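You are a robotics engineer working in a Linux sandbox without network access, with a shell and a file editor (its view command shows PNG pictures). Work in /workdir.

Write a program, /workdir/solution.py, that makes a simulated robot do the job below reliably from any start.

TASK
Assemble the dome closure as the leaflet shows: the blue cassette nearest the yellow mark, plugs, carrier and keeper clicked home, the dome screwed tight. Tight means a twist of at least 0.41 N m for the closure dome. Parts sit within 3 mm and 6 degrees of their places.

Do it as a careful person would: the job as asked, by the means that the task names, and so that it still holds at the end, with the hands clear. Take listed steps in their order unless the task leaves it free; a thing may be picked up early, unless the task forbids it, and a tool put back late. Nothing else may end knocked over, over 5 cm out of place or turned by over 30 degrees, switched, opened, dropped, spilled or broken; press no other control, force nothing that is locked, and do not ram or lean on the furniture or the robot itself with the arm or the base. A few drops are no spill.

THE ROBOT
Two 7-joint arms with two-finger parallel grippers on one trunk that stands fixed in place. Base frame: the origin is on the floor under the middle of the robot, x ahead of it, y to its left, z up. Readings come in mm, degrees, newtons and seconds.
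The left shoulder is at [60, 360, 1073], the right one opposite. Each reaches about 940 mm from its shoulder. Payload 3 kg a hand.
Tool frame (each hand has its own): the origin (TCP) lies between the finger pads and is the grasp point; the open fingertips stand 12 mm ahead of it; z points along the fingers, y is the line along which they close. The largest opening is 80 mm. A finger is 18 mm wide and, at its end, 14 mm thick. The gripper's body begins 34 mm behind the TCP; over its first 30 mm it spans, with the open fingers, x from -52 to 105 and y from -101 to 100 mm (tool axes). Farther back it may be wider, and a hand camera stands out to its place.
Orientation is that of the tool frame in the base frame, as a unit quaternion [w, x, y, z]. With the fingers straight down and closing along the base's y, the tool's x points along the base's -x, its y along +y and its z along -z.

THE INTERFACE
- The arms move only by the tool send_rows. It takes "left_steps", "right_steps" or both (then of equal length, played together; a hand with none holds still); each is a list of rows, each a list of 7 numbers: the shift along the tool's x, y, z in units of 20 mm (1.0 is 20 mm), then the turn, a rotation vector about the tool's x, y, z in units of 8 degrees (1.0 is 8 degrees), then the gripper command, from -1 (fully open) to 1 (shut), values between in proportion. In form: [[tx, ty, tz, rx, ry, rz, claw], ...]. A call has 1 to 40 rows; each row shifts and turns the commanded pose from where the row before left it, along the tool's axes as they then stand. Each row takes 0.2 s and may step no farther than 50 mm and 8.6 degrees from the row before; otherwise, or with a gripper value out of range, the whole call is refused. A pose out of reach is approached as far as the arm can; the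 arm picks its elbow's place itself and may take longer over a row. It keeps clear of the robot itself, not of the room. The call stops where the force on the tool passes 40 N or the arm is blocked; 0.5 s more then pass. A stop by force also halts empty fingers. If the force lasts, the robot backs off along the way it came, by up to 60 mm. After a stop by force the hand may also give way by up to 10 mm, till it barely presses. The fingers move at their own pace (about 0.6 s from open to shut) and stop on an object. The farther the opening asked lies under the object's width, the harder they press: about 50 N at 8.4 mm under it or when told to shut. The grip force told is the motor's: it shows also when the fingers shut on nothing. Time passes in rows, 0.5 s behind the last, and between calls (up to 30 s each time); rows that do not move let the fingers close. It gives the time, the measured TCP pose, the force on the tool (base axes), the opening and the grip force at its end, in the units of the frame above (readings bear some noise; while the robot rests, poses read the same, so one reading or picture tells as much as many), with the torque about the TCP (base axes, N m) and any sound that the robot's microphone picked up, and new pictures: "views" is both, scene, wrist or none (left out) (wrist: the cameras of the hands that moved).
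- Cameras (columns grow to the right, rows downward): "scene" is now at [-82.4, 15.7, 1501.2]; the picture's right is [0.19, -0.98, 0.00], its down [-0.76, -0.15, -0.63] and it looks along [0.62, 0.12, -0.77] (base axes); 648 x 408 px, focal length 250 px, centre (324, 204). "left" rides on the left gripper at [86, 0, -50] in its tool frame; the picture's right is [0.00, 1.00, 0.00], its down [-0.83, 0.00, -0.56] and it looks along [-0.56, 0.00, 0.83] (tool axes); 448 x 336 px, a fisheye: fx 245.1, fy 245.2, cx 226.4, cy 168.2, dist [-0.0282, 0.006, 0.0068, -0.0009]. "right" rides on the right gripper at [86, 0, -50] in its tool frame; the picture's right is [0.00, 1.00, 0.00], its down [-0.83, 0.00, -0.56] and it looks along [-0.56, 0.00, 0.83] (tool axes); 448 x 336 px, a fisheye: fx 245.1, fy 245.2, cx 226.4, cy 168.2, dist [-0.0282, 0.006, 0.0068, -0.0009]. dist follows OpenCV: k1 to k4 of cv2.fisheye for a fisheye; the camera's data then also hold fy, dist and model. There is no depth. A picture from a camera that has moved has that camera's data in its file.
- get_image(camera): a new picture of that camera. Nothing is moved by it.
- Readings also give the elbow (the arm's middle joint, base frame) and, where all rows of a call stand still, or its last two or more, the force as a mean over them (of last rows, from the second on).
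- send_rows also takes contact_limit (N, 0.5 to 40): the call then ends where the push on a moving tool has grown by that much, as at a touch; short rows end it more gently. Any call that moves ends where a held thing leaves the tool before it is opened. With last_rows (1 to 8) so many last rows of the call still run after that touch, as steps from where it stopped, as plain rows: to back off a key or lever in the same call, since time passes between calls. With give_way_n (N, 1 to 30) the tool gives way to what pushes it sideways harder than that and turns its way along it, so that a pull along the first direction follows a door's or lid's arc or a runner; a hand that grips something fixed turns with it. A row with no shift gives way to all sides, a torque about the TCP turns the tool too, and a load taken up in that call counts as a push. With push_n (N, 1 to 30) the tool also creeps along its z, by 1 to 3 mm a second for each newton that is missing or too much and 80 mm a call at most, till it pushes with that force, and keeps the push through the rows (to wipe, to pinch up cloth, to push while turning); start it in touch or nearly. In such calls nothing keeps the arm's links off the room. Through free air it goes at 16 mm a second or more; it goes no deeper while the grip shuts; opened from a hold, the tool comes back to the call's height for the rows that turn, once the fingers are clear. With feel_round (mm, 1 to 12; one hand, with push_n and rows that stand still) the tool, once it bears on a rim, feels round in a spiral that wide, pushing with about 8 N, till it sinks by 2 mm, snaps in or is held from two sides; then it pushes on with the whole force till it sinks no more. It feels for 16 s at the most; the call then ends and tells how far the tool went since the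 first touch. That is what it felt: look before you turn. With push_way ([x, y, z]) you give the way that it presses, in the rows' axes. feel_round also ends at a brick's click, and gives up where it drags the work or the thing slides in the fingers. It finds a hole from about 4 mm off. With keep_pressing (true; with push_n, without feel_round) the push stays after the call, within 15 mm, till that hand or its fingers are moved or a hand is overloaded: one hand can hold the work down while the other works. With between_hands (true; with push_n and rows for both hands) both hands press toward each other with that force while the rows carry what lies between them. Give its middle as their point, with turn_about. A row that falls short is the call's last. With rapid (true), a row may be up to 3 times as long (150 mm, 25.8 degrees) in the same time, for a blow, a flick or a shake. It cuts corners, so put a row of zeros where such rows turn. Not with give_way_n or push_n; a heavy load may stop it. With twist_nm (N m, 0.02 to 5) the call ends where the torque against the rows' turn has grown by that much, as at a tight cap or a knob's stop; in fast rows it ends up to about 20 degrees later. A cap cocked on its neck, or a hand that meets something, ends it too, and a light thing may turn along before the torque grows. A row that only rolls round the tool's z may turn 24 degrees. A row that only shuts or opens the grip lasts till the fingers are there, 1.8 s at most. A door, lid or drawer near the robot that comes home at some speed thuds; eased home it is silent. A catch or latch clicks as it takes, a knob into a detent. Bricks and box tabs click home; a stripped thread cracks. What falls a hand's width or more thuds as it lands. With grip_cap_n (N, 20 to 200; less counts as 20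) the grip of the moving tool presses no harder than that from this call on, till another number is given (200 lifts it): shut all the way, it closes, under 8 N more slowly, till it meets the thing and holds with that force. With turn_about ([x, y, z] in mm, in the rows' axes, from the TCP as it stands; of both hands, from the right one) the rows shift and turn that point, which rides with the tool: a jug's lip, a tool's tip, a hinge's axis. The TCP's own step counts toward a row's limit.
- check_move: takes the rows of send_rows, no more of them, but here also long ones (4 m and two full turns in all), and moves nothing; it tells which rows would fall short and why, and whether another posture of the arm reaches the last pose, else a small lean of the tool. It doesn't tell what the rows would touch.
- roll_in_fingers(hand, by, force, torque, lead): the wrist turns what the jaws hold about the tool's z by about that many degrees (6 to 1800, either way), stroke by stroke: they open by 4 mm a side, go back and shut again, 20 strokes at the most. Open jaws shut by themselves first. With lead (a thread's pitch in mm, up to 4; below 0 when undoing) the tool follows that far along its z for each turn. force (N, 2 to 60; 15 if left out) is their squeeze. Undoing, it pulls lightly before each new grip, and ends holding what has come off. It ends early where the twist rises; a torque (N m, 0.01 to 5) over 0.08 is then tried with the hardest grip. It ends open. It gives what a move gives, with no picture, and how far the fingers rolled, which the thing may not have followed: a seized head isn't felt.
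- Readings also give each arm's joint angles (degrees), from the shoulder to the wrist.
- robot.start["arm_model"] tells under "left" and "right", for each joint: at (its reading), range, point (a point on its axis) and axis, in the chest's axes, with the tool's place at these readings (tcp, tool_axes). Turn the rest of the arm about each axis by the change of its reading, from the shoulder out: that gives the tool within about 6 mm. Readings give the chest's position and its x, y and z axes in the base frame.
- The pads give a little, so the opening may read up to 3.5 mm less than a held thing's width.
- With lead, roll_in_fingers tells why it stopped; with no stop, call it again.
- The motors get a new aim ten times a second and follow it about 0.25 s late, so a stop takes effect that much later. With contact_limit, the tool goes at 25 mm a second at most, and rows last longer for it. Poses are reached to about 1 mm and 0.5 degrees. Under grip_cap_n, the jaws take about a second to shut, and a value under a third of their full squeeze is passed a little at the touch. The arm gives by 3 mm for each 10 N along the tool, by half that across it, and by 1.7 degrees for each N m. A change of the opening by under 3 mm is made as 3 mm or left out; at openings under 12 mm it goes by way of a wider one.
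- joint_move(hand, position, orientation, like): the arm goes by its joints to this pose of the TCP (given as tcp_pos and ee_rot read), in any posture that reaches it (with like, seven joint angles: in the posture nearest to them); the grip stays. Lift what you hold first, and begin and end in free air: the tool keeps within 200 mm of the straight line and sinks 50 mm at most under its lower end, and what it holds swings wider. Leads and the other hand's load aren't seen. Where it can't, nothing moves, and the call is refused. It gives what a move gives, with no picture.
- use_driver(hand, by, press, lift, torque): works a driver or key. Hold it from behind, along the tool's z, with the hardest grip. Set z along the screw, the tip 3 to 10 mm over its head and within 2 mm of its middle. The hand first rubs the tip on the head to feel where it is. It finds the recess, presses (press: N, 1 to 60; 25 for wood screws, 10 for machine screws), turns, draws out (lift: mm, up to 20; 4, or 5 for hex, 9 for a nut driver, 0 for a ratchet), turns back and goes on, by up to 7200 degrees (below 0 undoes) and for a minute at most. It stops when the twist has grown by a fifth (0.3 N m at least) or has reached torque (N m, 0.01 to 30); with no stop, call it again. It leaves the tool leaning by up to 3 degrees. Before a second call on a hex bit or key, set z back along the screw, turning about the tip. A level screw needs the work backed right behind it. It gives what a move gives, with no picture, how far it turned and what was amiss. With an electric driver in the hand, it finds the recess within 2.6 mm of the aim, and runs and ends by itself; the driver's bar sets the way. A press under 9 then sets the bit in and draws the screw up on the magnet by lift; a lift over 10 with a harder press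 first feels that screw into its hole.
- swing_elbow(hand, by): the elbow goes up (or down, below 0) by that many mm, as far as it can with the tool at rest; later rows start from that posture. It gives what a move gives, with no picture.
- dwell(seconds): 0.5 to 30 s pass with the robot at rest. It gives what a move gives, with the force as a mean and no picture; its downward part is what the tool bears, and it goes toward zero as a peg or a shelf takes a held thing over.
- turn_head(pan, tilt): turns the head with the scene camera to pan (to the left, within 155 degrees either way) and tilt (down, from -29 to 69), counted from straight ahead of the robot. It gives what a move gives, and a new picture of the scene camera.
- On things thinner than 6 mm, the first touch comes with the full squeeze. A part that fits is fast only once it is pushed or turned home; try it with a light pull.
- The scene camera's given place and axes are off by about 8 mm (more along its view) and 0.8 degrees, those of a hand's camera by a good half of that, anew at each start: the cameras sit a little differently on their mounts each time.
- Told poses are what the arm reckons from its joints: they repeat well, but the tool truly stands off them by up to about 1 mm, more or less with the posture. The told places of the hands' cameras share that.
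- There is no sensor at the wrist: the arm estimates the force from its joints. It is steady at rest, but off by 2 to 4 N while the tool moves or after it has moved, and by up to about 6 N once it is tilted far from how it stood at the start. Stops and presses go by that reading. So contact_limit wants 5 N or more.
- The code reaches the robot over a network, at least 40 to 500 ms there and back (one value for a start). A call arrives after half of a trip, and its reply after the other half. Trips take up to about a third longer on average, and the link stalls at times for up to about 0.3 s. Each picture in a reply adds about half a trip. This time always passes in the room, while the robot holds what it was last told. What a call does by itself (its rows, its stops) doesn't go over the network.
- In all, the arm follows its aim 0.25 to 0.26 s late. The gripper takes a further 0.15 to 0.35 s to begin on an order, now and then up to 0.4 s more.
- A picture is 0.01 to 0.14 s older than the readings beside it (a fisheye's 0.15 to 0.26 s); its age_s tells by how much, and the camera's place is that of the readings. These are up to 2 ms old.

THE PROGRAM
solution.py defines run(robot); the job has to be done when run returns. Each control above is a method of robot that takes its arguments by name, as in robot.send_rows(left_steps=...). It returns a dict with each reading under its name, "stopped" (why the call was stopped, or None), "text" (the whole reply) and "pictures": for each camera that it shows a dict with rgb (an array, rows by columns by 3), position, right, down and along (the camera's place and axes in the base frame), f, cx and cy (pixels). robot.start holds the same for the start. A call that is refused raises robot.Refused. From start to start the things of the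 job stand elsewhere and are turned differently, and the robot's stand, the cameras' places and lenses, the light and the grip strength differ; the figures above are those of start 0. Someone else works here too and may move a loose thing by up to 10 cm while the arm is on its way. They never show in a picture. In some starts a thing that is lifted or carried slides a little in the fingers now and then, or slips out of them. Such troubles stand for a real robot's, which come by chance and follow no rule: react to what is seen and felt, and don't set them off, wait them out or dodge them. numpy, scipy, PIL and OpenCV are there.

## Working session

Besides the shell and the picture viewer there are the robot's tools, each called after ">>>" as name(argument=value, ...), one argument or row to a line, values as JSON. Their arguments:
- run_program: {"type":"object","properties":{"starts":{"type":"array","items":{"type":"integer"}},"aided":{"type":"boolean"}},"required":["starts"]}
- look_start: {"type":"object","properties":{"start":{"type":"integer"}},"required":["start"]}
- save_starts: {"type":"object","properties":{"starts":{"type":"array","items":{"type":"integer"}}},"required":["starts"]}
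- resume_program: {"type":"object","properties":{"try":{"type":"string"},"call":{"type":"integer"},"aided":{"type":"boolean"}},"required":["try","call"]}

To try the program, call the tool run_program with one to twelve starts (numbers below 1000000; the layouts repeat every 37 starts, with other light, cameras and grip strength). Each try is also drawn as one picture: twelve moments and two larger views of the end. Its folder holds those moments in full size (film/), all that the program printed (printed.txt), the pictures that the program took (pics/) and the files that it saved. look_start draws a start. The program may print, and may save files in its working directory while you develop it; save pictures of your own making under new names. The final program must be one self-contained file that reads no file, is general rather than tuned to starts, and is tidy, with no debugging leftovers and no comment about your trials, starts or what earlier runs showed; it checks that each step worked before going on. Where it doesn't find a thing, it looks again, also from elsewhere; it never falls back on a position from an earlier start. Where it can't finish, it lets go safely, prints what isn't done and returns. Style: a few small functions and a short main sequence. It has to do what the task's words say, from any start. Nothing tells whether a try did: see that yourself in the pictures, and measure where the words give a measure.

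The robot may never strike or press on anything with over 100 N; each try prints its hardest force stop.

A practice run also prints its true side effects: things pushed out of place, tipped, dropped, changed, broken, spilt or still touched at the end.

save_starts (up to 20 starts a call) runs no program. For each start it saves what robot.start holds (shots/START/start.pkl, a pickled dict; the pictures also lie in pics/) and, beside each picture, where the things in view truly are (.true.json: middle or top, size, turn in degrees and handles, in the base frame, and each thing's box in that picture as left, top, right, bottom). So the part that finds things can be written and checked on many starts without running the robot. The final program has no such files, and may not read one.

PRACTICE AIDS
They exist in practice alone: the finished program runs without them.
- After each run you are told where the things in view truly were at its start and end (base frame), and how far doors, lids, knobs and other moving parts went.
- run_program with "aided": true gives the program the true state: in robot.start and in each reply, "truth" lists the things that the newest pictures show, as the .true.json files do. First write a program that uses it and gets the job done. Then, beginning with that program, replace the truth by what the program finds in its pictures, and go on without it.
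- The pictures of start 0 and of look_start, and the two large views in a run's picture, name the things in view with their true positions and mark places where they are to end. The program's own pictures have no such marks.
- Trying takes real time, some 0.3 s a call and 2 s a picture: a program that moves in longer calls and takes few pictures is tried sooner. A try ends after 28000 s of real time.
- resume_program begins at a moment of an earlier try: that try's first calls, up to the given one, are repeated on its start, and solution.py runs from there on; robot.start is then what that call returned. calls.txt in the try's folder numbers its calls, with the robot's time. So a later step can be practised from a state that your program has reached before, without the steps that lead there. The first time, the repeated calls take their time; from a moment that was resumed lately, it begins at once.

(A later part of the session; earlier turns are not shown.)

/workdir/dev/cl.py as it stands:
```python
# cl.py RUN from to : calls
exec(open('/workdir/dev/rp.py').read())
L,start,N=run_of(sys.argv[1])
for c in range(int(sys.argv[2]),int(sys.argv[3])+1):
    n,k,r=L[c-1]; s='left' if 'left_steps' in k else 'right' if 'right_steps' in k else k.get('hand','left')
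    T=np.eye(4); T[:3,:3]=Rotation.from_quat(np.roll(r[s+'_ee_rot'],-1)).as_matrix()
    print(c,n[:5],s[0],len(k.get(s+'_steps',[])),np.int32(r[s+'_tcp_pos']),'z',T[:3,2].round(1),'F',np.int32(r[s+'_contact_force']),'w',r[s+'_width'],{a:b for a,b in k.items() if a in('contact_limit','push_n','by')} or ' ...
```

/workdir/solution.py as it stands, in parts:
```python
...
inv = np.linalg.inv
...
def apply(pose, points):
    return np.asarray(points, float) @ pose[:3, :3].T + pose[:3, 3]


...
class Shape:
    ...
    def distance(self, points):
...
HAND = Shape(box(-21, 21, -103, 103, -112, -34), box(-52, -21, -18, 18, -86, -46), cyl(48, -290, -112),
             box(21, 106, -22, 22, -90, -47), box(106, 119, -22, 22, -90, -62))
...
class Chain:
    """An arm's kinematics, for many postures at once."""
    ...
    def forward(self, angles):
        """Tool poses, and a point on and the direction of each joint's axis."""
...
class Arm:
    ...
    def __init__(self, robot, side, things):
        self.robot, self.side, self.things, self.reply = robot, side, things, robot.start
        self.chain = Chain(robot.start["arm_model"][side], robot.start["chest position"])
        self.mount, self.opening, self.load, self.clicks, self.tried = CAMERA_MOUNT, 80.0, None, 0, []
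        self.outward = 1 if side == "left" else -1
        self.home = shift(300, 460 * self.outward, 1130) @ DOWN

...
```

```bash
cd /workdir/dev; cat p70_steps.py p80_screw.py
```

```text
# ---------------------------------------------------------------- the steps of the job

FLAT = [3, 3, 0.3, 0.2, 0.2, 3]
FIRM, LOOSE = [0.5, 0.8, 0.5, 0.8, 1.5, 0.8], [4, 0.8, 4, 0.8, 8, 0.8]
PROBES = [(0, 0), (1.5, 0), (-1.5, 0), (0, 1.3), (0, -1.3), (3, 0), (-3, 0)]


def track(view, thing, least=0.3):
    """Corrects the pose of a thing that was seen a moment ago, unless it is hidden."""
    fit = measure([view], thing, thing.pose, FLAT)
    note(thing.name, 'tracked', fit, thing.pose)
    if fit.count > 40:
        if fit.quality < least or np.linalg.norm(apply(fit.pose, thing.shape.mid) - thing.middle) > 6:
            raise Moved(f"the {thing.name} isn't where it was")
        thing.put(fit.pose)


def check_load(arm, view):
    """Checks that the part is still held, and corrects its pose where it has slid in the fingers."""
    part = arm.load
    if abs(arm.width - part.grip.width + 1) > 3 or arm.width < 1.5:
        raise Trouble(f"the {part.name} isn't held as it should be")
    firm, loose = (measure([view], part, part.pose, slack, arm.pose) for slack in (FIRM, LOOSE))
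    note(part.name, 'held', firm, part.pose, arm.pose)
    note(part.name, '  loose', loose, part.pose, arm.pose)
    if firm.count > 30 and loose.quality > firm.quality + 0.2:
        part.pose, part.in_hand = loose.pose, inv(arm.pose) @ loose.pose
    elif firm.count > 30 and max(firm.quality, loose.quality) < 0.25:
        raise Trouble(f"the {part.name} isn't seen in the fingers as it was taken")


def seated(views, part, seat):
    """Whether the views show the part in its seat, or just short of it."""
    fit = measure(views, part, seat, [1.5, 1.5, 3, 3, 3, 2])
    note(part.name, 'seated', fit, seat)
    off = apply(fit.pose, part.shape.mid) - apply(seat, part.shape.mid)
    return fit.quality > 0.4 and np.hypot(*off[:2]) < 3 and off[2] < (8 if part.kind.press else 4)


def reach_for(bench, way, thing):
    """Brings the open fingers round the thing, checking on the way that it stays; returns the grip's pose."""
    arm, grip = way.arm, inv(thing.pose) @ way.tool
    bench.go(way, way.tool @ shift(z=-50))
    arm.grip(way.grip.opening)
    track(arm.look(), thing)
    tool = off_table(thing.pose @ grip, way.grip.opening)
    grip = inv(thing.pose) @ tool
    arm.move(tool @ shift(z=-25), pace=10, contact_limit=15)
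    arm.move(tool, pace=5, contact_limit=12)
    track(arm.look(), thing, 0.25)
    return thing.pose @ grip


def take(bench, way, part):
    arm, tool = way.arm, reach_for(bench, way, bench.stand if part in bench.stand.mounted else part)
    miss = (inv(arm.pose) @ tool)[:3, 3] * [1, 0, 1]
    arm.grip(0, grip_cap_n=20 if part is bench.ring else 200)
    bench.stand.mounted.pop(part, None)
    arm.load, part.grip, part.in_hand = part, way.grip, shift(*miss) @ inv(tool) @ part.pose
    arm.move(lifted(arm.pose, 45), pace=10)
    check_load(arm, arm.look())


def let_go(arm):
    arm.load = None
    if arm.opening == 0:
        arm.grip(arm.width + 11)
    arm.move(arm.pose @ shift(z=-50), pace=15)


def put_down(bench, arm, stages):
    """Sets the held part on the table, in the first of these poses that the arm can reach."""
    part = arm.load
    way = next(filter(None, (placing(arm, part, part.grip, part.in_hand, stage) for stage in stages)), None)
    if not way:
        raise Trouble(f"no place to put the {part.name}")
    bench.go(way, lifted(way.tool, 40))
    arm.glide(lifted(way.tool, -1.5), pace=4, contact_limit=6)
    let_go(arm)
    part.pose = way.tool @ part.in_hand


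def line_up(bench, arm):
    """Brings the held part just over its seat; returns the seat's pose."""
    part, base, kind = arm.load, bench.base, arm.load.kind
    way = placing(arm, part, part.grip, part.in_hand, lifted(base.pose @ part.seat, kind.drop))
    if not way:
        raise Trouble(f"the {part.name} can't be set in as it is held")
    seat = inv(base.pose) @ lifted(way.tool, -kind.drop) @ part.in_hand
    bench.go(way, lifted(way.tool, kind.entry - kind.drop + 18))
    for height in (18, 4):
        arm.move(lifted(base.pose @ seat, kind.entry + height) @ inv(part.in_hand), pace=4, contact_limit=8)
        view = arm.look()
        check_load(arm, view)
        if part is not bench.dome:
            track(view, base)
    return base.pose @ seat


def press_home(arm, clicks):
    """Pushes straight down, harder and harder, till one more click is heard."""
    for force in (22, 30):
        if arm.clicks == clicks:
            arm.push(force)
    if arm.clicks == clicks:
        arm.glide(lifted(arm.pose, -12), pace=0.7)
        say(arm, f'shove')


def lower_in(arm, seat):
    """Lowers the held part into its seat, trying a little to each side where it lands on the rim."""
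    part, kind, clicks = arm.load, arm.load.kind, arm.clicks
    axes = unit([np.cross(arm.pose[:3, 1], UP), arm.pose[:3, 1] * [1, 1, 0]])

    def height():
        return (part.pose - seat)[2, 3]

    for probe in PROBES:
        aim = shift(*np.dot(probe, axes)) @ seat @ inv(part.in_hand)
        arm.move(lifted(aim, kind.entry + 3), pace=4)
        if not arm.glide(lifted(aim, -7), pace=3, contact_limit=6):
            raise Trouble(f"the {part.name} meets nothing at its seat")
        say(arm, f'in {probe}'); note('   off', show(inv(seat) @ part.pose))
        if kind.press:
            arm.push(12)
            if height() < kind.catch:
                press_home(arm, clicks)
        if arm.clicks > clicks or height() < (4 if kind.press else kind.catch):
            return
        arm.move(lifted(arm.pose, kind.entry + 3 - height()), pace=4)
        check_load(arm, arm.look())
    raise Trouble(f"the {part.name} doesn't go in")


def set_in(bench, arm):
    """Sets the held part into its seat and lets go; returns whether it is heard or seen to be home."""
    part, clicks = arm.load, arm.clicks
    try:
        seat = line_up(bench, arm)
    except Moved:
        arm.move(lifted(arm.pose, 50))
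        bench.search(bench.base)
        seat = line_up(bench, arm)
    if part is bench.ring:
        arm.move(lifted(seat, part.kind.drop) @ inv(part.in_hand), pace=3, contact_limit=6)
    else:
        lower_in(arm, seat)
    let_go(arm)
    part.pose = seat
    return arm.clicks > clicks if part.kind.press else seated([arm.look()], part, seat)


def press_on(bench, part, seat):
    """Presses a part that stands in its seat with the fingertips; returns whether it is home."""
    press = part.kind.press
    tools = [seat @ turn(z=spin) @ press.pose for spin in part.kind.spins]
    ways = list(filter(None, (best_way(arm, part, press, tools, press.opening, 30) for arm in bench.arms)))
    if not ways:
        raise Trouble(f"no way to press the {part.name} home")
    way = min(ways, key=lambda way: way.cost)
    arm, clicks = way.arm, way.arm.clicks
    bench.go(way, lifted(way.tool, 30))
    track(arm.look(), bench.base)
    tool = bench.base.pose @ part.seat @ inv(seat) @ way.tool
    arm.grip(press.opening, grip_cap_n=200)
    arm.move(lifted(tool, 15), pace=5)
    touched = arm.glide(lifted(tool, -7), pace=3, contact_limit=6)
    if touched:
        press_home(arm, clicks)
    home = arm.clicks > clicks or touched and (arm.pose - tool)[2, 3] < 2.5
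    arm.move(lifted(arm.pose, 40), pace=10)
    return home


def carry(bench, part, seat):
    """Takes a part to its seat, or to a place for a better grip; returns whether it is home."""
    move = plan(bench.arms, part, seat, stages(part, bench.spots))
    if not move:
        raise Trouble(f"no way to take the {part.name}")
    note('PLAN', part.name, move.pick.arm.side, [i for i, g in enumerate(part.kind.grips) if g is move.pick.grip], round(move.cost, 1), 'direct' if move.goal is seat else show(move.goal))
    take(bench, move.pick, part)
    if move.goal is seat:
        return set_in(bench, move.pick.arm)
    put_down(bench, move.pick.arm, [move.goal])
    return False


def advance(bench, part):
    """Looks at a part and does what it needs next; returns whether it is home."""
    seat, sought = bench.base.pose @ part.seat, bench.stand if part in bench.stand.mounted else part
    views = bench.look_at(sought.middle)
    if np.linalg.norm((part.pose - seat)[:2, 3]) < 10 and seated(views, part, seat):
        home = not part.kind.press or press_on(bench, part, seat)
    else:
        if not find(views, sought):
            bench.survey([sought])
        home = carry(bench, part, lifted(seat, part.kind.drop))
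    if home:
        bench.base.mounted[part], part.pose = part.seat, bench.base.pose @ part.seat
    return home


def clear_hands(bench):
    """Sets down whatever is held, and draws the hands back."""
    for arm in sorted(bench.arms, key=lambda arm: -arm.pose[2, 3]):
        if arm.load and arm.width > 1.5:
            arm.move(lifted(arm.pose, arm.load.kind.entry + 20), pace=5)
            put_down(bench, arm, stages(arm.load, bench.spots))
        elif arm.load or not arm.parked:
            let_go(arm)
        arm.park()


def persist(bench, step, part):
    """Repeats a step till it is done; after a trouble, with free hands and a new look at the base."""
    troubled = False
    for arm in bench.arms:
        arm.tried.clear()
    for _ in range(15):
        try:
            if troubled:
                clear_hands(bench)
                bench.search(bench.base)
            troubled = False
            if step(bench, part):
                return
        except Trouble as trouble:
            print(f"{part.name}: {trouble}; trying again")
            for arm in bench.arms: say(arm, 'TROUBLE')
            troubled = True
    raise Trouble(f"the {part.name} keeps failing")


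# ---------------------------------------------------------------- screwing the dome on

SWEEP = Shape(cyl(125, 208, 300), cyl(75, 300, 480))
PITCH, SCREWED = 3, 32  # the thread's pitch, and the height of the dome's rim when it is down
TIGHT = 0.7  # N m; well over the 0.41 asked for, since the arms read a twist only roughly


def screw_ways(bench, pose):
    """With the base at this pose, a way to hold one of its lugs and one for the other hand to turn the knob."""
    base, dome, knob, pairs = bench.base, bench.dome, bench.dome.kind.grips[0], []
    before = base.pose
    base.put(pose)
    for hold in pickups(bench.arms, base, pose):
        turner = next(arm for arm in bench.arms if arm is not hold.arm)
        tools = [pose @ base.mounted.get(dome, dome.seat) @ turn(z=spin) @ knob.pose for spin in ROUND]
        room = HAND.gap(hold.tool, SWEEP, pose)
        way = room > 10 and best_way(turner, dome, knob, tools, knob.opening, 150)
        if way and hold.cost + way.cost < 1.5:
            pairs.append((hold.cost + way.cost - room / 100, hold, way))
    base.put(before)
    return pairs and min(pairs, key=lambda pair: pair[0])[1:]


def slide_path(bench, hold, goal):
    """The poses in which a hand that holds a lug slides the base to the goal; None if the way isn't free."""
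    base, arm = bench.base, hold.arm
    way, yaw = (goal - base.pose)[:3, 3], turn_between(base.pose, goal)[2]
    poses = [shift(*way * t) @ base.pose @ turn(z=yaw * t) for t in np.linspace(0, 1, 12)]
    tools = np.array(poses) @ inv(base.pose) @ hold.tool
    angles, strain = arm.chain.solve(tools, np.tile(hold.angles, (len(tools), 1)))
    free = all(clearance(base.others, tool, hold.grip.opening, joints) > 2 and
               all(base.shape.gap(pose, t.shape, t.pose) > 3 for t in base.others)
               for pose, tool, joints in zip(poses[1:], tools[1:], arm.chain.forward(angles)[1][1:]))
    return tools if free and strain.max() < 3 else None


def slide_base(bench):
    """Slides the base by a lug to a roomy place where both hands can work on it."""
    base = bench.base
    holds = pickups(bench.arms, base, base.pose)
    goals = sorted(stages(base, bench.spots), key=lambda goal: abs(turn_between(base.pose, goal)[2]) // 50)
    for goal, hold in product(goals, holds):
        path = slide_path(bench, hold, goal) if apart(base.pose, goal) > 50 else None
        if path is not None and screw_ways(bench, goal):
            note('SLIDE', hold.arm.side, show(base.pose), show(goal))
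            hold_lug(bench, hold)
            hold.arm.move(*path[1:], pace=6)
            base.put(goal)
            let_go(hold.arm)
            return bench.search(base)
    raise Trouble("the base can't be moved to a better place")


def hold_lug(bench, hold):
    reach_for(bench, hold, bench.base)
    if abs(hold.arm.grip(0, grip_cap_n=200) - hold.grip.width) > 2:
        raise Trouble("the base's lug isn't held")


def twist(holder, turner):
    """The twist between the hands about the turning one's axis, as they read it at rest."""
    torques = []
    for arm in (turner, holder):
        arm.order(arm.robot.dwell, seconds=0.5)
        lever = (arm.pose - turner.pose)[:3, 3] / 1000
        torques.append(arm.read("torque")[2] + np.cross(lever, arm.read("mean force"))[2])
    note('twist', np.round(torques, 2))
    return (torques[0] - torques[1]) / 2


def spin_down(turner):
    """Turns the knob stroke by stroke till the twist rises."""
    for _ in range(4):
        turner.order(turner.robot.roll_in_fingers, hand=turner.side, by=900, force=20, torque=0.45, lead=PITCH)
        say(turner, 'rolled')
        if "twist at the wrist rose" in turner.reply["text"]:
            return
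    raise Trouble("the dome doesn't come to a stop")


def tighten(holder, turner):
    """Turns the knob on by half degrees till the twist is reached."""
    slack = twist(holder, turner)
    turner.grip(0, grip_cap_n=200)
    for _ in range(30):
        if twist(holder, turner) - slack > TIGHT:
            return
        turner.send([[0, 0, 0, 0, 0, 0.5]])
    raise Trouble("the twist doesn't rise")


def gauge(view, base, dome, sunk=0.0):
    """Measures the dome's height on the base, after the knob was felt to sink by so much."""
    expected = lifted(dome.pose, -sunk)
    fit = measure([view], dome, expected, [2, 2, 5, 1, 1, 1])
    note('dome', 'down', fit, expected)
    height = (fit.pose if fit.quality > 0.25 else expected)[2, 3] - TABLE
    base.mounted[dome] = shift(z=np.clip(height, SCREWED, dome.seat[2, 3]))
    base.put(base.pose)
    return height


def screw(bench, dome):
    """Holds the base with one hand and screws the dome down with the other; returns whether it is tight."""
    base, ways = bench.base, screw_ways(bench, bench.base.pose)
    if not ways:
        slide_base(bench)
        return False
    hold, way = ways
    turner, knob = way.arm, inv(dome.pose) @ way.tool
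    hold_lug(bench, hold)
    turner.travel(lifted(way.tool, 150), way.angles)
    turner.move(lifted(way.tool, 50))
    turner.grip(way.grip.opening)
    view = turner.look()
    gauge(view, base, dome)
    track(view, base)
    grip = dome.pose @ knob
    turner.move(grip, pace=5, contact_limit=10)
    spin_down(turner)
    sunk = (grip - turner.pose)[2, 3]
    tighten(hold.arm, turner)
    let_go(turner)
    height = gauge(turner.look(), base, dome, sunk)
    if height > SCREWED + 3.5:
        turner.move(turner.pose @ shift(z=50), pace=5, contact_limit=10)
        turner.order(turner.robot.roll_in_fingers, hand=turner.side, by=-90 - max(sunk, 0) / PITCH * 360, force=40, lead=-PITCH)
        turner.grip(way.grip.opening)
        raise Trouble("the dome has stuck before it was down")
    turner.move(lifted(turner.pose, 100))
    clear_hands(bench)
    return True


# ---------------------------------------------------------------- the job

def run(robot):
    bench = Bench(robot)
    try:
        for arm in bench.arms:
            arm.calibrate()
        bench.take_stock()
        for part in bench.parts:
            persist(bench, advance, part)
        persist(bench, screw, bench.dome)
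        print("The closure is assembled and its dome is tight.")
    except Trouble as trouble:
        missing = [f"the {part.name} isn't set in" for part in bench.parts if part not in bench.base.mounted]
        print(f"Stopped: {trouble}. Not done: " + ", ".join(missing + ["the dome isn't screwed tight."]))
        with suppress(Trouble):
            clear_hands(bench)
```

```bash
cd /workdir/dev; cat p30_vision.py; cat build.sh o.sh; cat x_log.py x5.py x_truth.py | head -150
```

```text
# ---------------------------------------------------------------- measuring poses in pictures

CREASE = 0.3
Fit = namedtuple("Fit", "pose quality count")


def sample(image, pixels, how=cv2.INTER_CUBIC):
    p = np.atleast_2d(*np.clip(np.moveaxis(pixels, -1, 0), -1e4, 1e4).astype(np.float32))
    return cv2.remap(image, *p, how, borderMode=cv2.BORDER_REPLICATE)


def tints(rgb):
    """Each pixel's lightness, redness and blueness against the table's, which is warmer than the hand's grey."""
    values = np.log(rgb + 4) @ np.float32([[1 / 12, 1, 0], [1 / 12, -1, -1], [1 / 12, 0, 1]])
    tan = np.median(values[-8:-2, 150:300], (0, 1)) + np.float32([0, 0.11, -0.17])
    for reach in (0.12, 0.06):
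        near = (np.linalg.norm((values - tan)[..., 1:], axis=2) < reach) & (values[..., 0] > tan[0] - 0.2)
        tan = np.median(values[near], 0) if near.sum() > 1000 else tan
    return np.maximum(values - tan, np.float32([-0.3, -9, -9]))


class View:
    """A hand camera's picture with its pose, and the shapes (with their poses) that may hide things in it."""

    def __init__(self, picture, pose, blockers=()):
        self.lens, self.pose, self.eye, self.blockers = picture, pose, pose[:3, 3], list(blockers)
        self.rgb = cv2.GaussianBlur(picture["rgb"].astype(np.float32), (0, 0), 0.7)
        self.tints = tints(self.rgb)

    def toward(self, thing, *blockers):
        """This view, with all the other things as blockers too."""
        view = copy(self)
        view.blockers = [*self.blockers, *blockers, *((t.shape, t.pose) for t in thing.others)]
        return view

    def project(self, points):
        lens, c = self.lens, (points - self.eye) @ self.pose[:3, :3]
        r = np.hypot(c[..., 0], c[..., 1])
        angle = np.arctan2(r, c[..., 2])
        scale = angle * np.polyval([*lens["dist"][::-1], 1], np.minimum(angle, 1.5) ** 2) / np.maximum(r, 1e-9)
        return c[..., :2] * scale[..., None] * [lens["f"], lens["fy"]] + [lens["cx"], lens["cy"]]

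    def shows(self, pixels):
        middle = np.array(self.rgb.shape[1::-1]) / 2
        return (np.abs(pixels - middle) < middle - 4).all(-1) & (np.linalg.norm(pixels - middle, axis=-1) < 240)

    def likeness(self, points, *colours):
        """How much the picture has one of these colours where the points lie, from 0 to 1."""
        seen, best = sample(self.tints, self.project(points)), 0
        for colour in colours:
            scale = np.minimum(np.linalg.norm(seen, axis=-1), 0.6 * np.linalg.norm(colour)) if any(colour) else 0.15
            best = np.maximum(best, 1 / (1 + (np.linalg.norm(seen - colour, axis=-1) / (scale + 1e-6)) ** 4))
        return best

    def hidden(self, points, blockers):
        ways, reach = unit(self.eye - points), np.linalg.norm(self.eye - points, axis=1)
        result = np.zeros(len(points), bool)
        for shape, pose in blockers:
            result |= shape.crossed(apply(inv(pose), points), ways @ pose[:3, :3], reach)
        return result

    @cached_property
    def depths(self):
        """Roughly how far each pixel sees before one of the known things is in the way."""
        result = np.full(self.rgb.shape[:2], 1e4, np.float32)
        for shape, pose in self.blockers:
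            points = apply(pose, shape.cloud)
            pixels, far = self.project(points), np.linalg.norm(points - self.eye, axis=1)
            keep = self.shows(pixels)
            if keep.any():
                own = np.full_like(result, 1e4)
                np.minimum.at(own, tuple(pixels[keep].astype(int).T[::-1]), np.float32(far[keep]))
                dot = int(shape.cell * self.lens["f"] / np.median(far[keep]) * 0.45) * 2 + 3
                result = np.minimum(result, cv2.erode(own, np.ones((dot, dot))))
        return result

    def sees(self, points):
        pixels = self.project(points)
        return self.shows(pixels) & (sample(self.depths, pixels, cv2.INTER_NEAREST) > np.linalg.norm(points - self.eye, axis=-1))

    def edges(self, shape, pose):
        """The shape's visible edge points (in its frame), their pixels, the edges' normals there, and their weights.

        An edge counts for less where it is foreshortened, and where it is only a crease within the outline.
        """
        eye = apply(inv(pose), self.eye)
        points, ways = shape.outline(eye)
        pixels, rays = self.project(apply(pose, points)), unit(points - eye)
        along = self.project(apply(pose, points + 0.1 * ways)) - pixels
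        keep, weights = self.shows(pixels), np.ones(len(points))
        if not isinstance(shape, Fingers):
            keep[keep] = ~self.hidden(apply(pose, points[keep]), [(shape, pose), *self.blockers])
            weights = np.linalg.norm(np.cross(ways, rays), axis=1) * np.where(shape.distance(points + rays) < 0, CREASE, 1)
        return points[keep], pixels[keep], unit(along[keep])[:, ::-1] * [-1, 1], weights[keep]

    def contrast(self, pixels, normals, span):
        """Colour change per pixel along each normal, at half-pixel offsets within the span."""
        offsets = np.arange(-2 * span - 1, 2 * span + 2) / 2
        line = pixels[:, None] + offsets[:, None] * normals[:, None]
        side = normals[:, None, ::-1] * [1, -1]
        profile = sum(sample(self.rgb, line + k * side) for k in (-1, 0, 1)) / 3
        return offsets[1:-1], np.linalg.norm(profile[:, 2:] - profile[:, :-2], axis=2)


def nearest_edges(offsets, contrast, reach):
    """For each profile, the offset of the likeliest edge and a weight for its strength."""
    before, at, after = contrast[:, :-2], contrast[:, 1:-1], contrast[:, 2:]
    score = at / (at + 15) * ((at > before) & (at >= after)) * np.exp(-0.5 * (offsets[1:-1] / reach) ** 2)
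    pick = np.arange(len(score)), score.argmax(1)
    a, b, c = before[pick], at[pick], after[pick]
    fine = np.clip(0.25 * (a - c) / np.minimum(a - 2 * b + c, -1e-6), -0.25, 0.25)
    return offsets[1:-1][pick[1]] + fine, b ** 2 / (b ** 2 + 10 ** 2) * (score[pick] > 0)


def linearise(sights, place, x, span):
    """Contrast profiles across the model's edges, how each edge moves with the six freedoms, and its share."""
    profiles, slopes, shares = [], [], []
    for view, shape, offset in sights:
        points, pixels, normals, weights = view.edges(shape, place(x) @ offset)
        if len(points):
            offsets, contrast = view.contrast(pixels, normals, span)
            moved = [view.project(apply(place(x + 0.01 * d) @ offset, points)) for d in np.eye(6)]
            profiles.append(contrast)
            slopes.append(((np.array(moved) - pixels) * normals).sum(-1).T / 0.01)
            shares += list(weights)
    return (offsets, np.vstack(profiles), np.vstack(slopes), np.divide(shares, sum(shares))) if profiles else None


def best_guess(offsets, contrast, slopes, shares, slack):
    """Of many random displacements, the one that lays the most model edges on picture edges."""
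    peaks = cv2.dilate(contrast, np.ones((1, 5))) <= contrast
    score = cv2.GaussianBlur((peaks * contrast / (contrast + 15)).astype(np.float32), (11, 1), 2.2) * 5.5
    rng, best = np.random.default_rng(0), np.zeros(6)
    for spread in (1.0, 0.25):
        tries = best + rng.normal(size=(2500, 6)) * slack * spread * np.linspace(0, 1.3, 2500)[:, None] ** 0.5
        column = np.clip(np.rint((tries @ slopes.T - offsets[0]) * 2).astype(int), 0, len(offsets) - 1)
        total = score[np.arange(len(score)), column] @ shares - 0.004 * ((tries / slack) ** 2).sum(1)
        best = tries[total.argmax()]
    return best


def refine(sights, pose, frame, slack, search=16, worth=25):
    """Fits a pose to the edges in the sights (view, shape, offset); slack is its doubt along and about frame's axes.

    Neighbouring edge points err alike, so together they count for no more than 'worth' separate ones.
    """
    slack, rest, x = np.array(slack, float), inv(frame) @ pose, np.zeros(6)

    def place(x):
        return frame @ nudge(x) @ rest

    model = linearise(sights, place, x, search) if search else None
    if model:
        x = best_guess(*model, slack)
    for reach in (2.0, 1.3, 0.9, 0.9):
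        model = linearise(sights, place, x, 5)
        if not model:
            return Fit(pose, 0.0, 0)
        found, strength = nearest_edges(*model[:2], reach)
        slopes, shares, step = *model[2:], np.zeros(6)
        for _ in range(5):
            weight = min(worth, len(found)) * shares * strength / reach ** 2
            weight /= (1 + ((slopes @ step - found) / (0.6 * reach)) ** 2) ** 2
            normal = slopes.T @ (slopes * weight[:, None]) + np.diag(slack ** -2)
            step = np.linalg.solve(normal, slopes.T @ (weight * found) - x / slack ** 2)
        x = x + step
    agree = np.abs(slopes @ step - found) < 0.8
    return Fit(place(x), float(shares @ (strength * agree)), len(found))
#!/bin/bash
# build.sh [extra files]  -> solution.py
cd /workdir/dev; cat p[0-9]*.py "$@" > ../solution.py; python -m py_compile ../solution.py && rm -rf ../__pycache__
#!/bin/bash
# o.sh RUN from to : log lines between call numbers
grep -v -E "^(right|left|chest|head|stops so)" /workdir/runs/$1*/out.txt | awk -v a=${2:-0} -v b=${3:-9999} '{ if (match($0,/^ ?\[?[0-9]+/)) {s=substr($0,RSTART,RLENGTH); gsub(/[^0-9]/,"",s); n=s+0}; if(n>=a&&n<=b) print }' | sed -E 's/ +/ /g; s/\[ /[/g; s/the force on the tool changed/touch/' | cut -c1-${4:-150}

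import pickle
LOG=[]; NOTES=[]; BENCH=[]
class Spy:
    def __init__(s,r): s.r=r; s.start=r.start; s.Refused=r.Refused; s.n=0
    def __getattr__(s,name):
        f=getattr(s.r,name)
        def g(**k):
            r=f(**k); s.n+=1; LOG.append((name,k,r)); return r
        return g
def save_log():
    pickle.dump(LOG,open('log.pkl','wb'))
    pickle.dump((dict(BENCH[0].arms[0].robot.start),NOTES),open('notes.pkl','wb'))
def say(arm,tag=''):
    r=arm.reply
    extra=[l for l in r['text'].split('\n') if not l.startswith(('t:','left_','right_','chest','head pan','truth','left joints allow','right joints allow','stops so far')) and l.strip()]
    print(f"[{arm.robot.n}] {tag} {arm.read('tcp_pos')} F{np.array(r.get(arm.side+'_mean force',arm.read('contact_force'))).round(0)} w{arm.width}",' | '.join(e.split('): ')[-1][:30] if e.startswith('stopped in') else e[:200] for e in extra))
def true_of(name):
    key={'base':'closure base','stand':'slotted stand','carrier':'carrier','keeper':'keeper'}.get(name,'plug' if 'plug' in name else name.split()[0])
    return [t for t in (LOG[-1][2].get('truth') or []) if key in t['name']]
def tell(*a): pass
_init=Bench.__init__
def _new(self,r): _init(self,r); BENCH.append(self)
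Bench.__init__=_new
def snapshot():
    b=BENCH[0]
    return dict(n=len(LOG),spots=b.spots,things={t.name:(t.pose,{p.name:o for p,o in t.mounted.items()},t.in_hand,[i for i,g in enumerate(t.kind.grips) if g is t.grip]) for t in b.things},
        arms=[(a.mount,a.opening,a.load and a.load.name,{k:v for k,v in a.reply.items() if k not in('pictures','truth','arm_model')}) for a in b.arms])
def note(*a):
    a=list(a); rec=None
    for i,f in enumerate(a):
        if isinstance(f,Fit):
            old=a[i+1]; fr=a[i+2] if len(a)>i+2 else None
            d=show(f.pose) if old is None else np.r_[(f.pose-old)[:3,3],turn_between(old,f.pose)].round(1) if fr is None else show(inv(fr)@f.pose@inv(old)@fr)
            th=[t for t in BENCH[0].things if t.name==a[0]][0]; mid=apply(f.pose,th.shape.mid)
            tr=sorted(true_of(a[0]),key=lambda t:np.linalg.norm(mid-t['centre']))
            err=f"E{(mid-tr[0]['centre']).round(0)}" if tr and a[0]!='leaflet' else ''
            rec=(a[0],a[1],tuple(f),old,tr[:1]); a=a[:i]+[f'q{f.quality:.2f} n{f.count}',d,err]; break
    NOTES.append((rec or str(a[0]),snapshot()))
    print(f' {len(LOG)}',*a,flush=True)

_run=run
def run(robot):
    import sys,builtins
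    np.set_printoptions(precision=2,suppress=True,linewidth=200)
    out=sys.stdout; f=open('out.txt','w'); sys.stdout=f
    try: _run(Spy(robot))
    finally:
        sys.stdout=out; f.close(); save_log()
        print(''.join(l[:110].rstrip()+'\n' for l in open('out.txt') if l.rstrip().endswith('again') and not l.startswith((' ','[')) or l.startswith(('Stopped','The clo'))))

# dev only: truth -> poses
def truth_pose(t):
    n=t['name']; c=np.array(t['centre'],float); Y=turn(z=t['yaw']); lying=t['tilt']>45
    if n=='closure base': return 'base',shift(c[0],c[1],TABLE)@Y
    if n=='slotted stand': return 'stand',shift(c[0],c[1],TABLE)@Y
    if n=='leaflet': return 'leaflet',shift(c[0],c[1],TABLE)@Y@shift(y=-97)@turn(x=-29.5)
    if n=='sealing ring': return 'ring',shift(*c)@Y@shift(z=-4)
    if n=='port plug': return 'plug',(shift(c[0],c[1],TABLE+7.9)@Y@turn(y=-90) if lying else shift(*c)@Y)@shift(z=-10.7)
    if n=='cassette carrier': return 'carrier',shift(*c)@Y@(turn(x=90) if lying else np.eye(4))@shift(z=-34)
    if n=='cassette keeper': return 'keeper',shift(*c)@Y@shift(z=-7)
    if n=='closure dome': return 'dome',shift(*c)@Y@(turn(x=-90) if lying else np.eye(4))@shift(z=-72)
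    if 'splice' in n: return n.split()[0],shift(*c)@Y@shift(z=-40)
    return None,None
def things_from(truth):
    out={}; things=[]
    for t in truth:
        n,p=truth_pose(t)
        if n is None: continue
        kind='cassette' if n in('green','blue','orange') else n
        if n=='plug': n='plug1' if 'plug0' in out else 'plug0'
        out[n]=Thing(things,n,kind,COL[n]); out[n].pose=p
    return out
def show(T): return np.r_[T[:3,3],turn_between(np.eye(4),T)].round(1)

COL=dict(leaflet=WHITE,base=BLACK,dome=BLACK,green=GREEN,blue=BLUE,orange=ORANGE,carrier=GREY,ring=ORANGE,keeper=WHITE,plug0=RED,plug1=RED,stand=BLACK)
```

```bash
cd /workdir/dev; export OMP_NUM_THREADS=1 OPENBLAS_NUM_THREADS=1; python3 cl.py 031_start50 340 356 j; ./o.sh 031_start50 335 420 260 | head -70
```

```text
340 send_ r 1 [668  -1 802] z [-0.5  0.2 -0.9] F [-1  0  0] w 41.8    [  -1   74   49   58  -22   79 -118]
341 send_ r 1 [668  -1 802] z [-0.5  0.2 -0.9] F [-1  0  0] w 41.8    [  -1   74   49   58  -22   79 -118]
342 send_ r 3 [656   4 781] z [-0.5  0.2 -0.8] F [0 0 0] w 41.8 {'contact_limit': 15}   [  -2   74   48   61  -22   77 -118]
343 send_ r 5 [644  11 760] z [-0.5  0.2 -0.8] F [0 0 1] w 41.8 {'contact_limit': 12}   [  -1   75   47   63  -22   74 -118]
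344 send_ r 1 [644  11 760] z [-0.5  0.2 -0.8] F [0 0 1] w 41.8    [  -1   75   48   63  -22   74 -118]
345 send_ r 1 [644  10 760] z [-0.5  0.2 -0.9] F [1 0 1] w 22.0    [  -2   75   48   64  -22   73 -118]
346 send_ l 20 [ 569   49 1078] z [ 0.  0. -1.] F [0 1 0] w 80.0    [  2   9  30 107  -5  64 -37]
347 send_ l 1 [ 569   49 1074] z [ 0.  0. -1.] F [0 1 0] w 80.0 {'contact_limit': 12}   [  2   9  30 107  -5  64 -36]
348 send_ l 4 [568  49 975] z [ 0.  0. -1.] F [-1  1  0] w 80.0    [  4  16  28 114  -9  51 -33]
349 send_ l 1 [568  49 975] z [ 0.  0. -1.] F [ 0  1 -1] w 62.0    [  4  16  28 114  -9  51 -34]
350 send_ l 1 [568  49 975] z [ 0.  0. -1.] F [ 0  1 -1] w 62.0    [  4  16  28 114  -9  51 -34]
351 send_ l 11 [569  50 954] z [ 0.  0. -1.] F [0 0 0] w 62.0 {'contact_limit': 10}   [  4  17  27 115 -10  49 -33]
352 roll_ l 0 [569  49 955] z [ 0.  0. -1.] F [0 0 0] w 0.0 {'by': 900} the jaws are shut, and hold nothing  [  4  17  27 115 -11  49 -33]
353 roll_ l 0 [569  49 955] z [ 0.  0. -1.] F [0 0 0] w 0.0 {'by': 900} the jaws are shut, and hold nothing  [  4  17  27 115 -11  49 -33]
354 roll_ l 0 [569  49 955] z [ 0.  0. -1.] F [0 0 0] w 0.0 {'by': 900} the jaws are shut, and hold nothing  [  4  17  28 115 -11  49 -33]
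355 roll_ l 0 [569  49 955] z [ 0.  0. -1.] F [0 0 0] w 0.0 {'by': 900} the jaws are shut, and hold nothing  [  4  17  27 115 -11  49 -33]
356 send_ l 4 [ 569   50 1004] z [ 0. -0. -1.] F [ 0  1 -1] w 62.3    [  3  13  28 113  -7  55 -35]
 337 dome seated q0.80 n63 [-0.2 -0.7 -0.9 0.1 -0. -0. ] E[0. 0. -1.]
 341 base tracked q0.69 n303 [-0.2 -0.2 0. 0. -0. -0.1] E[-0. 1. 0.]
 344 base tracked q0.34 n203 [0.3 -0.1 0.1 -0. -0. -0.1] E[0. 1. 0.]
 350 dome down q0.41 n197 [-0.9 0.1 0.4 -0.1 0.1 0. ] E[-0. 1. 1.]
 350 base tracked q0.43 n374 [-0.4 -0.4 -0. -0. -0. 0.8] E[-0. 0. 0.]
[352] rolled [569. 49.8 955.1] F[-0. 1. 0.] w0.0 fingers rolled: 0.0 | strokes: 0 | stopped: the jaws are shut, and hold nothing
[353] rolled [569. 49.8 955.1] F[-0. 1. 0.] w0.0 fingers rolled: 0.0 | strokes: 0 | stopped: the jaws are shut, and hold nothing
[354] rolled [569. 49.8 955.1] F[-0. 1. 0.] w0.0 fingers rolled: 0.0 | strokes: 0 | stopped: the jaws are shut, and hold nothing
[355] rolled [569. 49.8 955.1] F[-0. 1. 0.] w0.0 fingers rolled: 0.0 | strokes: 0 | stopped: the jaws are shut, and hold nothing
dome: the dome doesn't come to a stop; trying again
[355] TROUBLE [569. 49.8 955.1] F[-0. 1. 0.] w0.0 fingers rolled: 0.0 | strokes: 0 | stopped: the jaws are shut, and hold nothing
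[355] TROUBLE [644.9 10.3 760.5] F[0. -0. 1.] w22.0 
 366 base found q0.49 n351 [0.4 0.4 -0.2 0. 0. 0.4] E[0. 0. -0.]
 372 base tracked q0.64 n305 [-0.3 0.2 0. -0. -0. -1. ] E[-0. 1. 0.]
 375 base tracked q0.33 n203 [0.1 -0.3 0.1 0. -0. -0.1] E[0. 0. 0.]
 381 dome down q0.39 n197 [-0.6 -0.2 0.4 -0.2 0. 0. ] E[-0. 0. 1.]
 381 base tracked q0.45 n429 [-0.7 -0.3 -0. -0. -0. 0.5] E[-1. 0. 0.]
[383] rolled [569.5 49.5 1007.8] F[1. 1. -0.] w0.0 fingers rolled: 0.0 | strokes: 0 | stopped: the jaws are shut, and hold nothing
[384] rolled [569.5 49.5 1007.8] F[1. 1. -0.] w0.0 fingers rolled: 0.0 | strokes: 0 | stopped: the jaws are shut, and hold nothing
[385] rolled [569.5 49.5 1007.8] F[1. 1. -0.] w0.0 fingers rolled: 0.0 | strokes: 0 | stopped: the jaws are shut, and hold nothing
[386] rolled [569.5 49.5 1007.8] F[1. 1. -0.] w0.0 fingers rolled: 0.0 | strokes: 0 | stopped: the jaws are shut, and hold nothing
dome: the dome doesn't come to a stop; trying again
[386] TROUBLE [569.5 49.5 1007.8] F[1. 1. -0.] w0.0 fingers rolled: 0.0 | strokes: 0 | stopped: the jaws are shut, and hold nothing
[386] TROUBLE [645. 11.3 760.6] F[-1. 0. 1.] w22.0 
 397 base found q0.47 n334 [0.8 0.5 0. 0. -0. 0.1] E[0. -0. 0.]
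 397 SLIDE right [569.1 49.5 740.1 -0. -0.1 -26.2] [530. -20. 740. 0. 0. -0.]
 403 base tracked q0.58 n202 [1.1 -0.7 0.1 -0. 0. -0.5] E[1. -1. 0.]
 406 base tracked q0.49 n334 [-0.7 0.2 0. -0. -0. -0. ] E[0. -1. 0.]
 414 base found q0.57 n373 [-0.1 1.2 0. 0. -0. 0.7] E[-0. -1. 0.]
 420 base tracked q0.47 n292 [-0.4 0.4 0. 0. 0. -0. ] E[-1. -0. 0.]
```

```bash
cd /workdir/dev; export OMP_NUM_THREADS=1 OPENBLAS_NUM_THREADS=1; cat > v1.py <<'E'
import sys,pickle,glob
L=pickle.load(open(glob.glob('/workdir/runs/'+sys.argv[1]+'*/log.pkl')[0],'rb'))
for n in map(int,sys.argv[2:]):
    name,k,r=L[n-1]
    print(n,name,{a:b for a,b in k.items() if 'steps' not in a}, [ (len(b),b[0]) for a,b in k.items() if 'steps' in a]); print('  stopped',r['stopped'])
    print('\n'.join('   '+l[:300] for l in r['text'].split('\n') if not l.startswith(('truth','chest','head'))))
E
python3 v1.py 031_start50 351 382 | cut -c1-330; python3 cl.py 031_start50 376 383 j
```

```text
351 send_rows {'contact_limit': 10} [(11, [-0.002271989064393474, 0.002811205396347366, 0.22929716475504064, -1.2740842382032528e-05, -0.00072282426981082, -0.011955799001193547, -0.55])]
  stopped None
   t: 719.4
   left_tcp_pos: [569.2, 50.1, 954.9]
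   left_ee_rot: [0.0, 0.586, 0.81, 0.0]
   left_contact_force: [-0.4, 0.9, 0.3]
   left_torque: [0.05, 0.11, 0.02]
   left_width: 62.0
   left_grip_force: 0.0
   left_joint angles: [4.7, 17.9, 27.9, 115.4, -10.9, 49.2, -33.2]
   left_elbow: [222.9, 308.1, 1351.0]
   left hand out of reach, approached as far as the arm can: row 6 (row 6: the arm would meet the other arm; short by 5.0 mm and 0.0 degrees)
   right_tcp_pos: [644.8, 10.8, 760.5]
   right_ee_rot: [-0.064, 0.936, -0.223, -0.266]
   right_contact_force: [0.4, -2.4, 3.1]
   right_torque: [-0.06, -0.16, 0.29]
   right_width: 22.0
   right_grip_force: 34.6
   right_joint angles: [-2.1, 75.5, 47.9, 64.2, -22.9, 74.0, -118.3]
   right_elbow: [382.1, -311.1, 1099.1]
   left joints allow a turn about the tool's z of: [20.0, -30.0]
382 send_rows {'contact_limit': 10} [(21, [-0.00023612257729480136, -0.0016986177037963336, 0.23818667199397484, -0.000631057543185971, 0.0022612614122702133, 0.0008955090085887333, -0.55])]
  stopped None
   t: 791.7
   left_tcp_pos: [569.5, 49.6, 1007.7]
   left_ee_rot: [0.002, 0.773, 0.635, -0.003]
   left_contact_force: [1.0, 1.4, -0.2]
   left_torque: [-0.05, 0.15, -0.01]
   left_width: 62.0
   left_grip_force: 0.0
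   left_joint angles: [19.8, 12.1, 12.1, 112.9, -2.7, 55.2, -68.0]
   left_elbow: [191.0, 294.9, 1365.0]
   left hand out of reach, approached as far as the arm can: row 5 (row 5: the arm would meet the other arm; short by 5.0 mm and 0.0 degrees)
   right_tcp_pos: [644.9, 11.2, 760.6]
   right_ee_rot: [-0.064, 0.936, -0.222, -0.266]
   right_contact_force: [-1.1, 0.1, 0.7]
   right_torque: [0.01, -0.23, 0.25]
   right_width: 22.0
   right_grip_force: 35.2
   right_joint angles: [6.1, 68.6, 32.4, 65.0, -5.8, 71.6, -125.6]
   right_elbow: [373.0, -282.0, 1123.0]
   left joints allow a turn about the tool's z of: [0.0, -80.0]
376 send_ r 1 [645  11 760] z [-0.5  0.2 -0.9] F [-1  0  0] w 22.0    [   6   68   32   65   -5   71 -125]
377 send_ l 20 [ 569   49 1077] z [-0.  0. -1.] F [0 1 0] w 80.0    [ 19   8  12 107  -2  64 -68]
378 send_ l 1 [ 568   50 1074] z [-0.  0. -1.] F [0 0 0] w 80.0 {'contact_limit': 12}   [ 19   8  12 107  -2  64 -68]
379 send_ l 4 [ 569   49 1024] z [-0. -0. -1.] F [ 0  1 -1] w 80.0    [ 19  10  12 111  -2  57 -68]
380 send_ l 1 [ 569   49 1024] z [-0. -0. -1.] F [ 0  1 -1] w 62.0    [ 19  10  12 111  -2  57 -68]
381 send_ l 1 [ 569   49 1024] z [-0. -0. -1.] F [ 0  1 -1] w 62.0    [ 19  10  12 111  -2  57 -68]
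382 send_ l 21 [ 569   49 1007] z [-0. -0. -1.] F [1 1 0] w 62.0 {'contact_limit': 10}   [ 19  12  12 112  -2  55 -68]
383 roll_ l 0 [ 569   49 1007] z [-0. -0. -1.] F [1 1 0] w 0.0 {'by': 900} the jaws are shut, and hold nothing  [ 19  12  12 112  -2  55 -68]
```

```bash
cd /workdir/dev; export OMP_NUM_THREADS=1 OPENBLAS_NUM_THREADS=1; ./build.sh; cat > v2.py <<'E'
import sys,pickle,glob
sys.path.insert(0,'/workdir'); sys.dont_write_bytecode=True
from solution import *
np.set_printoptions(precision=0,suppress=True,linewidth=200)
for d in sorted(glob.glob('/workdir/runs/0[23]*/log.pkl')):
    try: L=pickle.load(open(d,'rb')); S=pickle.load(open(d.replace('log','notes'),'rb'))[0]
    except Exception as e: continue
    prev=None
    for n,(name,k,r) in enumerate(L):
        if 'would meet' in r['text']: print('   MEET',d.split('/')[3],n+1,name,[l for l in r['text'].split('\n') if 'would meet' in l][0][:150])
        if name=='roll_in_fingers' and prev!=name:
            t=k['hand']; h='left' if t=='right' else 'right'
            ch={s:Chain(S['arm_model'][s],S['chest position']) for s in (t,h)}
            F={s:ch[s].forward(np.radians([r[s+'_joint angles']])) for s in (t,h)}
            tool=F[t][0][0]; J=F[h][1][0]; T=F[h][0][0]
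            fore=np.linspace(J[3],J[4],30); hand=np.linspace(J[4],T[:3,3],30); upper=np.linspace(J[1],J[3],30)
            ax=apply(tool,np.linspace([0,0,-34],[0,0,-290],30))
            dd=lambda a,b:np.linalg.norm(a[:,None]-b,axis=2).min()
            print(d.split('/')[3],n+1,t,'z',tool[2,3].round(),'axis-fore %d axis-hand %d HAND-fore %d HAND-hand %d'%(dd(ax,fore),dd(ax,hand),HAND.distance(apply(inv(tool),fore)).min(),HAND.distance(apply(inv(tool),hand)).min()), J[4],[l for l in r['text'].split('\n') if 'strokes' in l or 'rolled' in l])
        prev=name
E
python3 v2.py
```

```text
030_start37 312 left z 917.0 axis-fore 220 axis-hand 182 HAND-fore 135 HAND-hand 126 [347. 235. 936.] ['fingers rolled: 900.0', 'strokes: 7']
   MEET 030_start41 174 send_rows left hand out of reach, approached as far as the arm can: row 23 (row 23: the arm would meet the robot's body; short by 18.0 mm and 2.0 degrees)
   MEET 030_start41 185 send_rows right hand out of reach, approached as far as the arm can: row 26 (row 26: the arm would meet the robot's body; short by 8.0 mm and 1.0 degrees)
   MEET 030_start41 191 send_rows right hand out of reach, approached as far as the arm can: row 24 (row 24: the arm would meet the robot's body; short by 19.0 mm and 3.0 degrees)
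   MEET 030_start41 197 send_rows right hand out of reach, approached as far as the arm can: row 24 (row 24: the arm would meet the robot's body; short by 27.0 mm and 4.0 degrees)
   MEET 030_start41 203 send_rows right hand out of reach, approached as far as the arm can: row 24 (row 24: the arm would meet the robot's body; short by 28.0 mm and 5.0 degrees)
   MEET 030_start41 209 send_rows right hand out of reach, approached as far as the arm can: row 24 (row 24: the arm would meet the robot's body; short by 19.0 mm and 3.0 degrees)
   MEET 030_start41 215 send_rows right hand out of reach, approached as far as the arm can: row 24 (row 24: the arm would meet the robot's body; short by 19.0 mm and 3.0 degrees)
   MEET 030_start41 221 send_rows right hand out of reach, approached as far as the arm can: row 24 (row 24: the arm would meet the robot's body; short by 29.0 mm and 5.0 degrees)
   MEET 030_start41 227 send_rows right hand out of reach, approached as far as the arm can: row 24 (row 24: the arm would meet the robot's body; short by 28.0 mm and 5.0 degrees)
   MEET 030_start41 233 send_rows right hand out of reach, approached as far as the arm can: row 24 (row 24: the arm would meet the robot's body; short by 29.0 mm and 5.0 degrees)
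   MEET 030_start41 239 send_rows right hand out of reach, approached as far as the arm can: row 24 (row 24: the arm would meet the robot's body; short by 27.0 mm and 4.0 degrees)
030_start42 292 right z 919.0 axis-fore 202 axis-hand 172 HAND-fore 109 HAND-hand 97 [550. 164. 951.] ['fingers rolled: 900.0', 'strokes: 7']
030_start44 463 right z 917.0 axis-fore 206 axis-hand 175 HAND-fore 133 HAND-hand 114 [407. 336. 947.] ['fingers rolled: 900.0', 'strokes: 7']
030_start45 316 left z 917.0 axis-fore 214 axis-hand 179 HAND-fore 133 HAND-hand 123 [503.  83. 940.] ['fingers rolled: 900.0', 'strokes: 7']
030_start46 456 right z 916.0 axis-fore 235 axis-hand 190 HAND-fore 143 HAND-hand 130 [ 428. -104.  923.] ['fingers rolled: 900.0', 'strokes: 7']
031_start38 466 left z 917.0 axis-fore 216 axis-hand 180 HAND-fore 163 HAND-hand 144 [654. -94. 938.] ['fingers rolled: 900.0', 'strokes: 7']
031_start41 538 right z 917.0 axis-fore 208 axis-hand 175 HAND-fore 157 HAND-hand 140 [501. 192. 945.] ['fingers rolled: 900.0', 'strokes: 7']
031_start43 455 right z 917.0 axis-fore 186 axis-hand 161 HAND-fore 113 HAND-hand 101 [570. 208. 960.] ['fingers rolled: 900.0', 'strokes: 7']
031_start47 409 right z 920.0 axis-fore 196 axis-hand 170 HAND-fore 108 HAND-hand 101 [405.  92. 953.] ['fingers rolled: 739.0', 'strokes: 6']
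031_start48 352 left z 917.0 axis-fore 218 axis-hand 181 HAND-fore 167 HAND-hand 146 [486. 163. 936.] ['fingers rolled: 850.0', 'strokes: 6']
031_start49 350 right z 917.0 axis-fore 211 axis-hand 178 HAND-fore 126 HAND-hand 123 [482. -89. 942.] ['fingers rolled: 900.0', 'strokes: 7']
   MEET 031_start50 351 send_rows left hand out of reach, approached as far as the arm can: row 6 (row 6: the arm would meet the other arm; short by 5.0 mm and 0.0 degrees)
031_start50 352 left z 956.0 axis-fore 179 axis-hand 172 HAND-fore 128 HAND-hand 128 [676. -91. 958.] ['fingers rolled: 0.0', 'strokes: 0']
   MEET 031_start50 379 send_rows left hand out of reach, approached as far as the arm can: row 3 (row 3: the arm would meet the other arm; short by 25.0 mm and 0.0 degrees)
   MEET 031_start50 382 send_rows left hand out of reach, approached as far as the arm can: row 5 (row 5: the arm would meet the other arm; short by 5.0 mm and 0.0 degrees)
031_start50 383 left z 1007.0 axis-fore 178 axis-hand 183 HAND-fore 119 HAND-hand 119 [671. -82. 964.] ['fingers rolled: 0.0', 'strokes: 0']
031_start50 431 right z 916.0 axis-fore 200 axis-hand 169 HAND-fore 104 HAND-hand 87 [333.  26. 951.] ['fingers rolled: 900.0', 'strokes: 7']
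031_start51 324 right z 921.0 axis-fore 189 axis-hand 166 HAND-fore 84 HAND-hand 72 [381.  14. 959.] ['fingers rolled: 460.0', 'strokes: 6']
031_start54 347 left z 918.0 axis-fore 213 axis-hand 178 HAND-fore 136 HAND-hand 123 [ 552. -167.  941.] ['fingers rolled: 900.0', 'strokes: 7']
```

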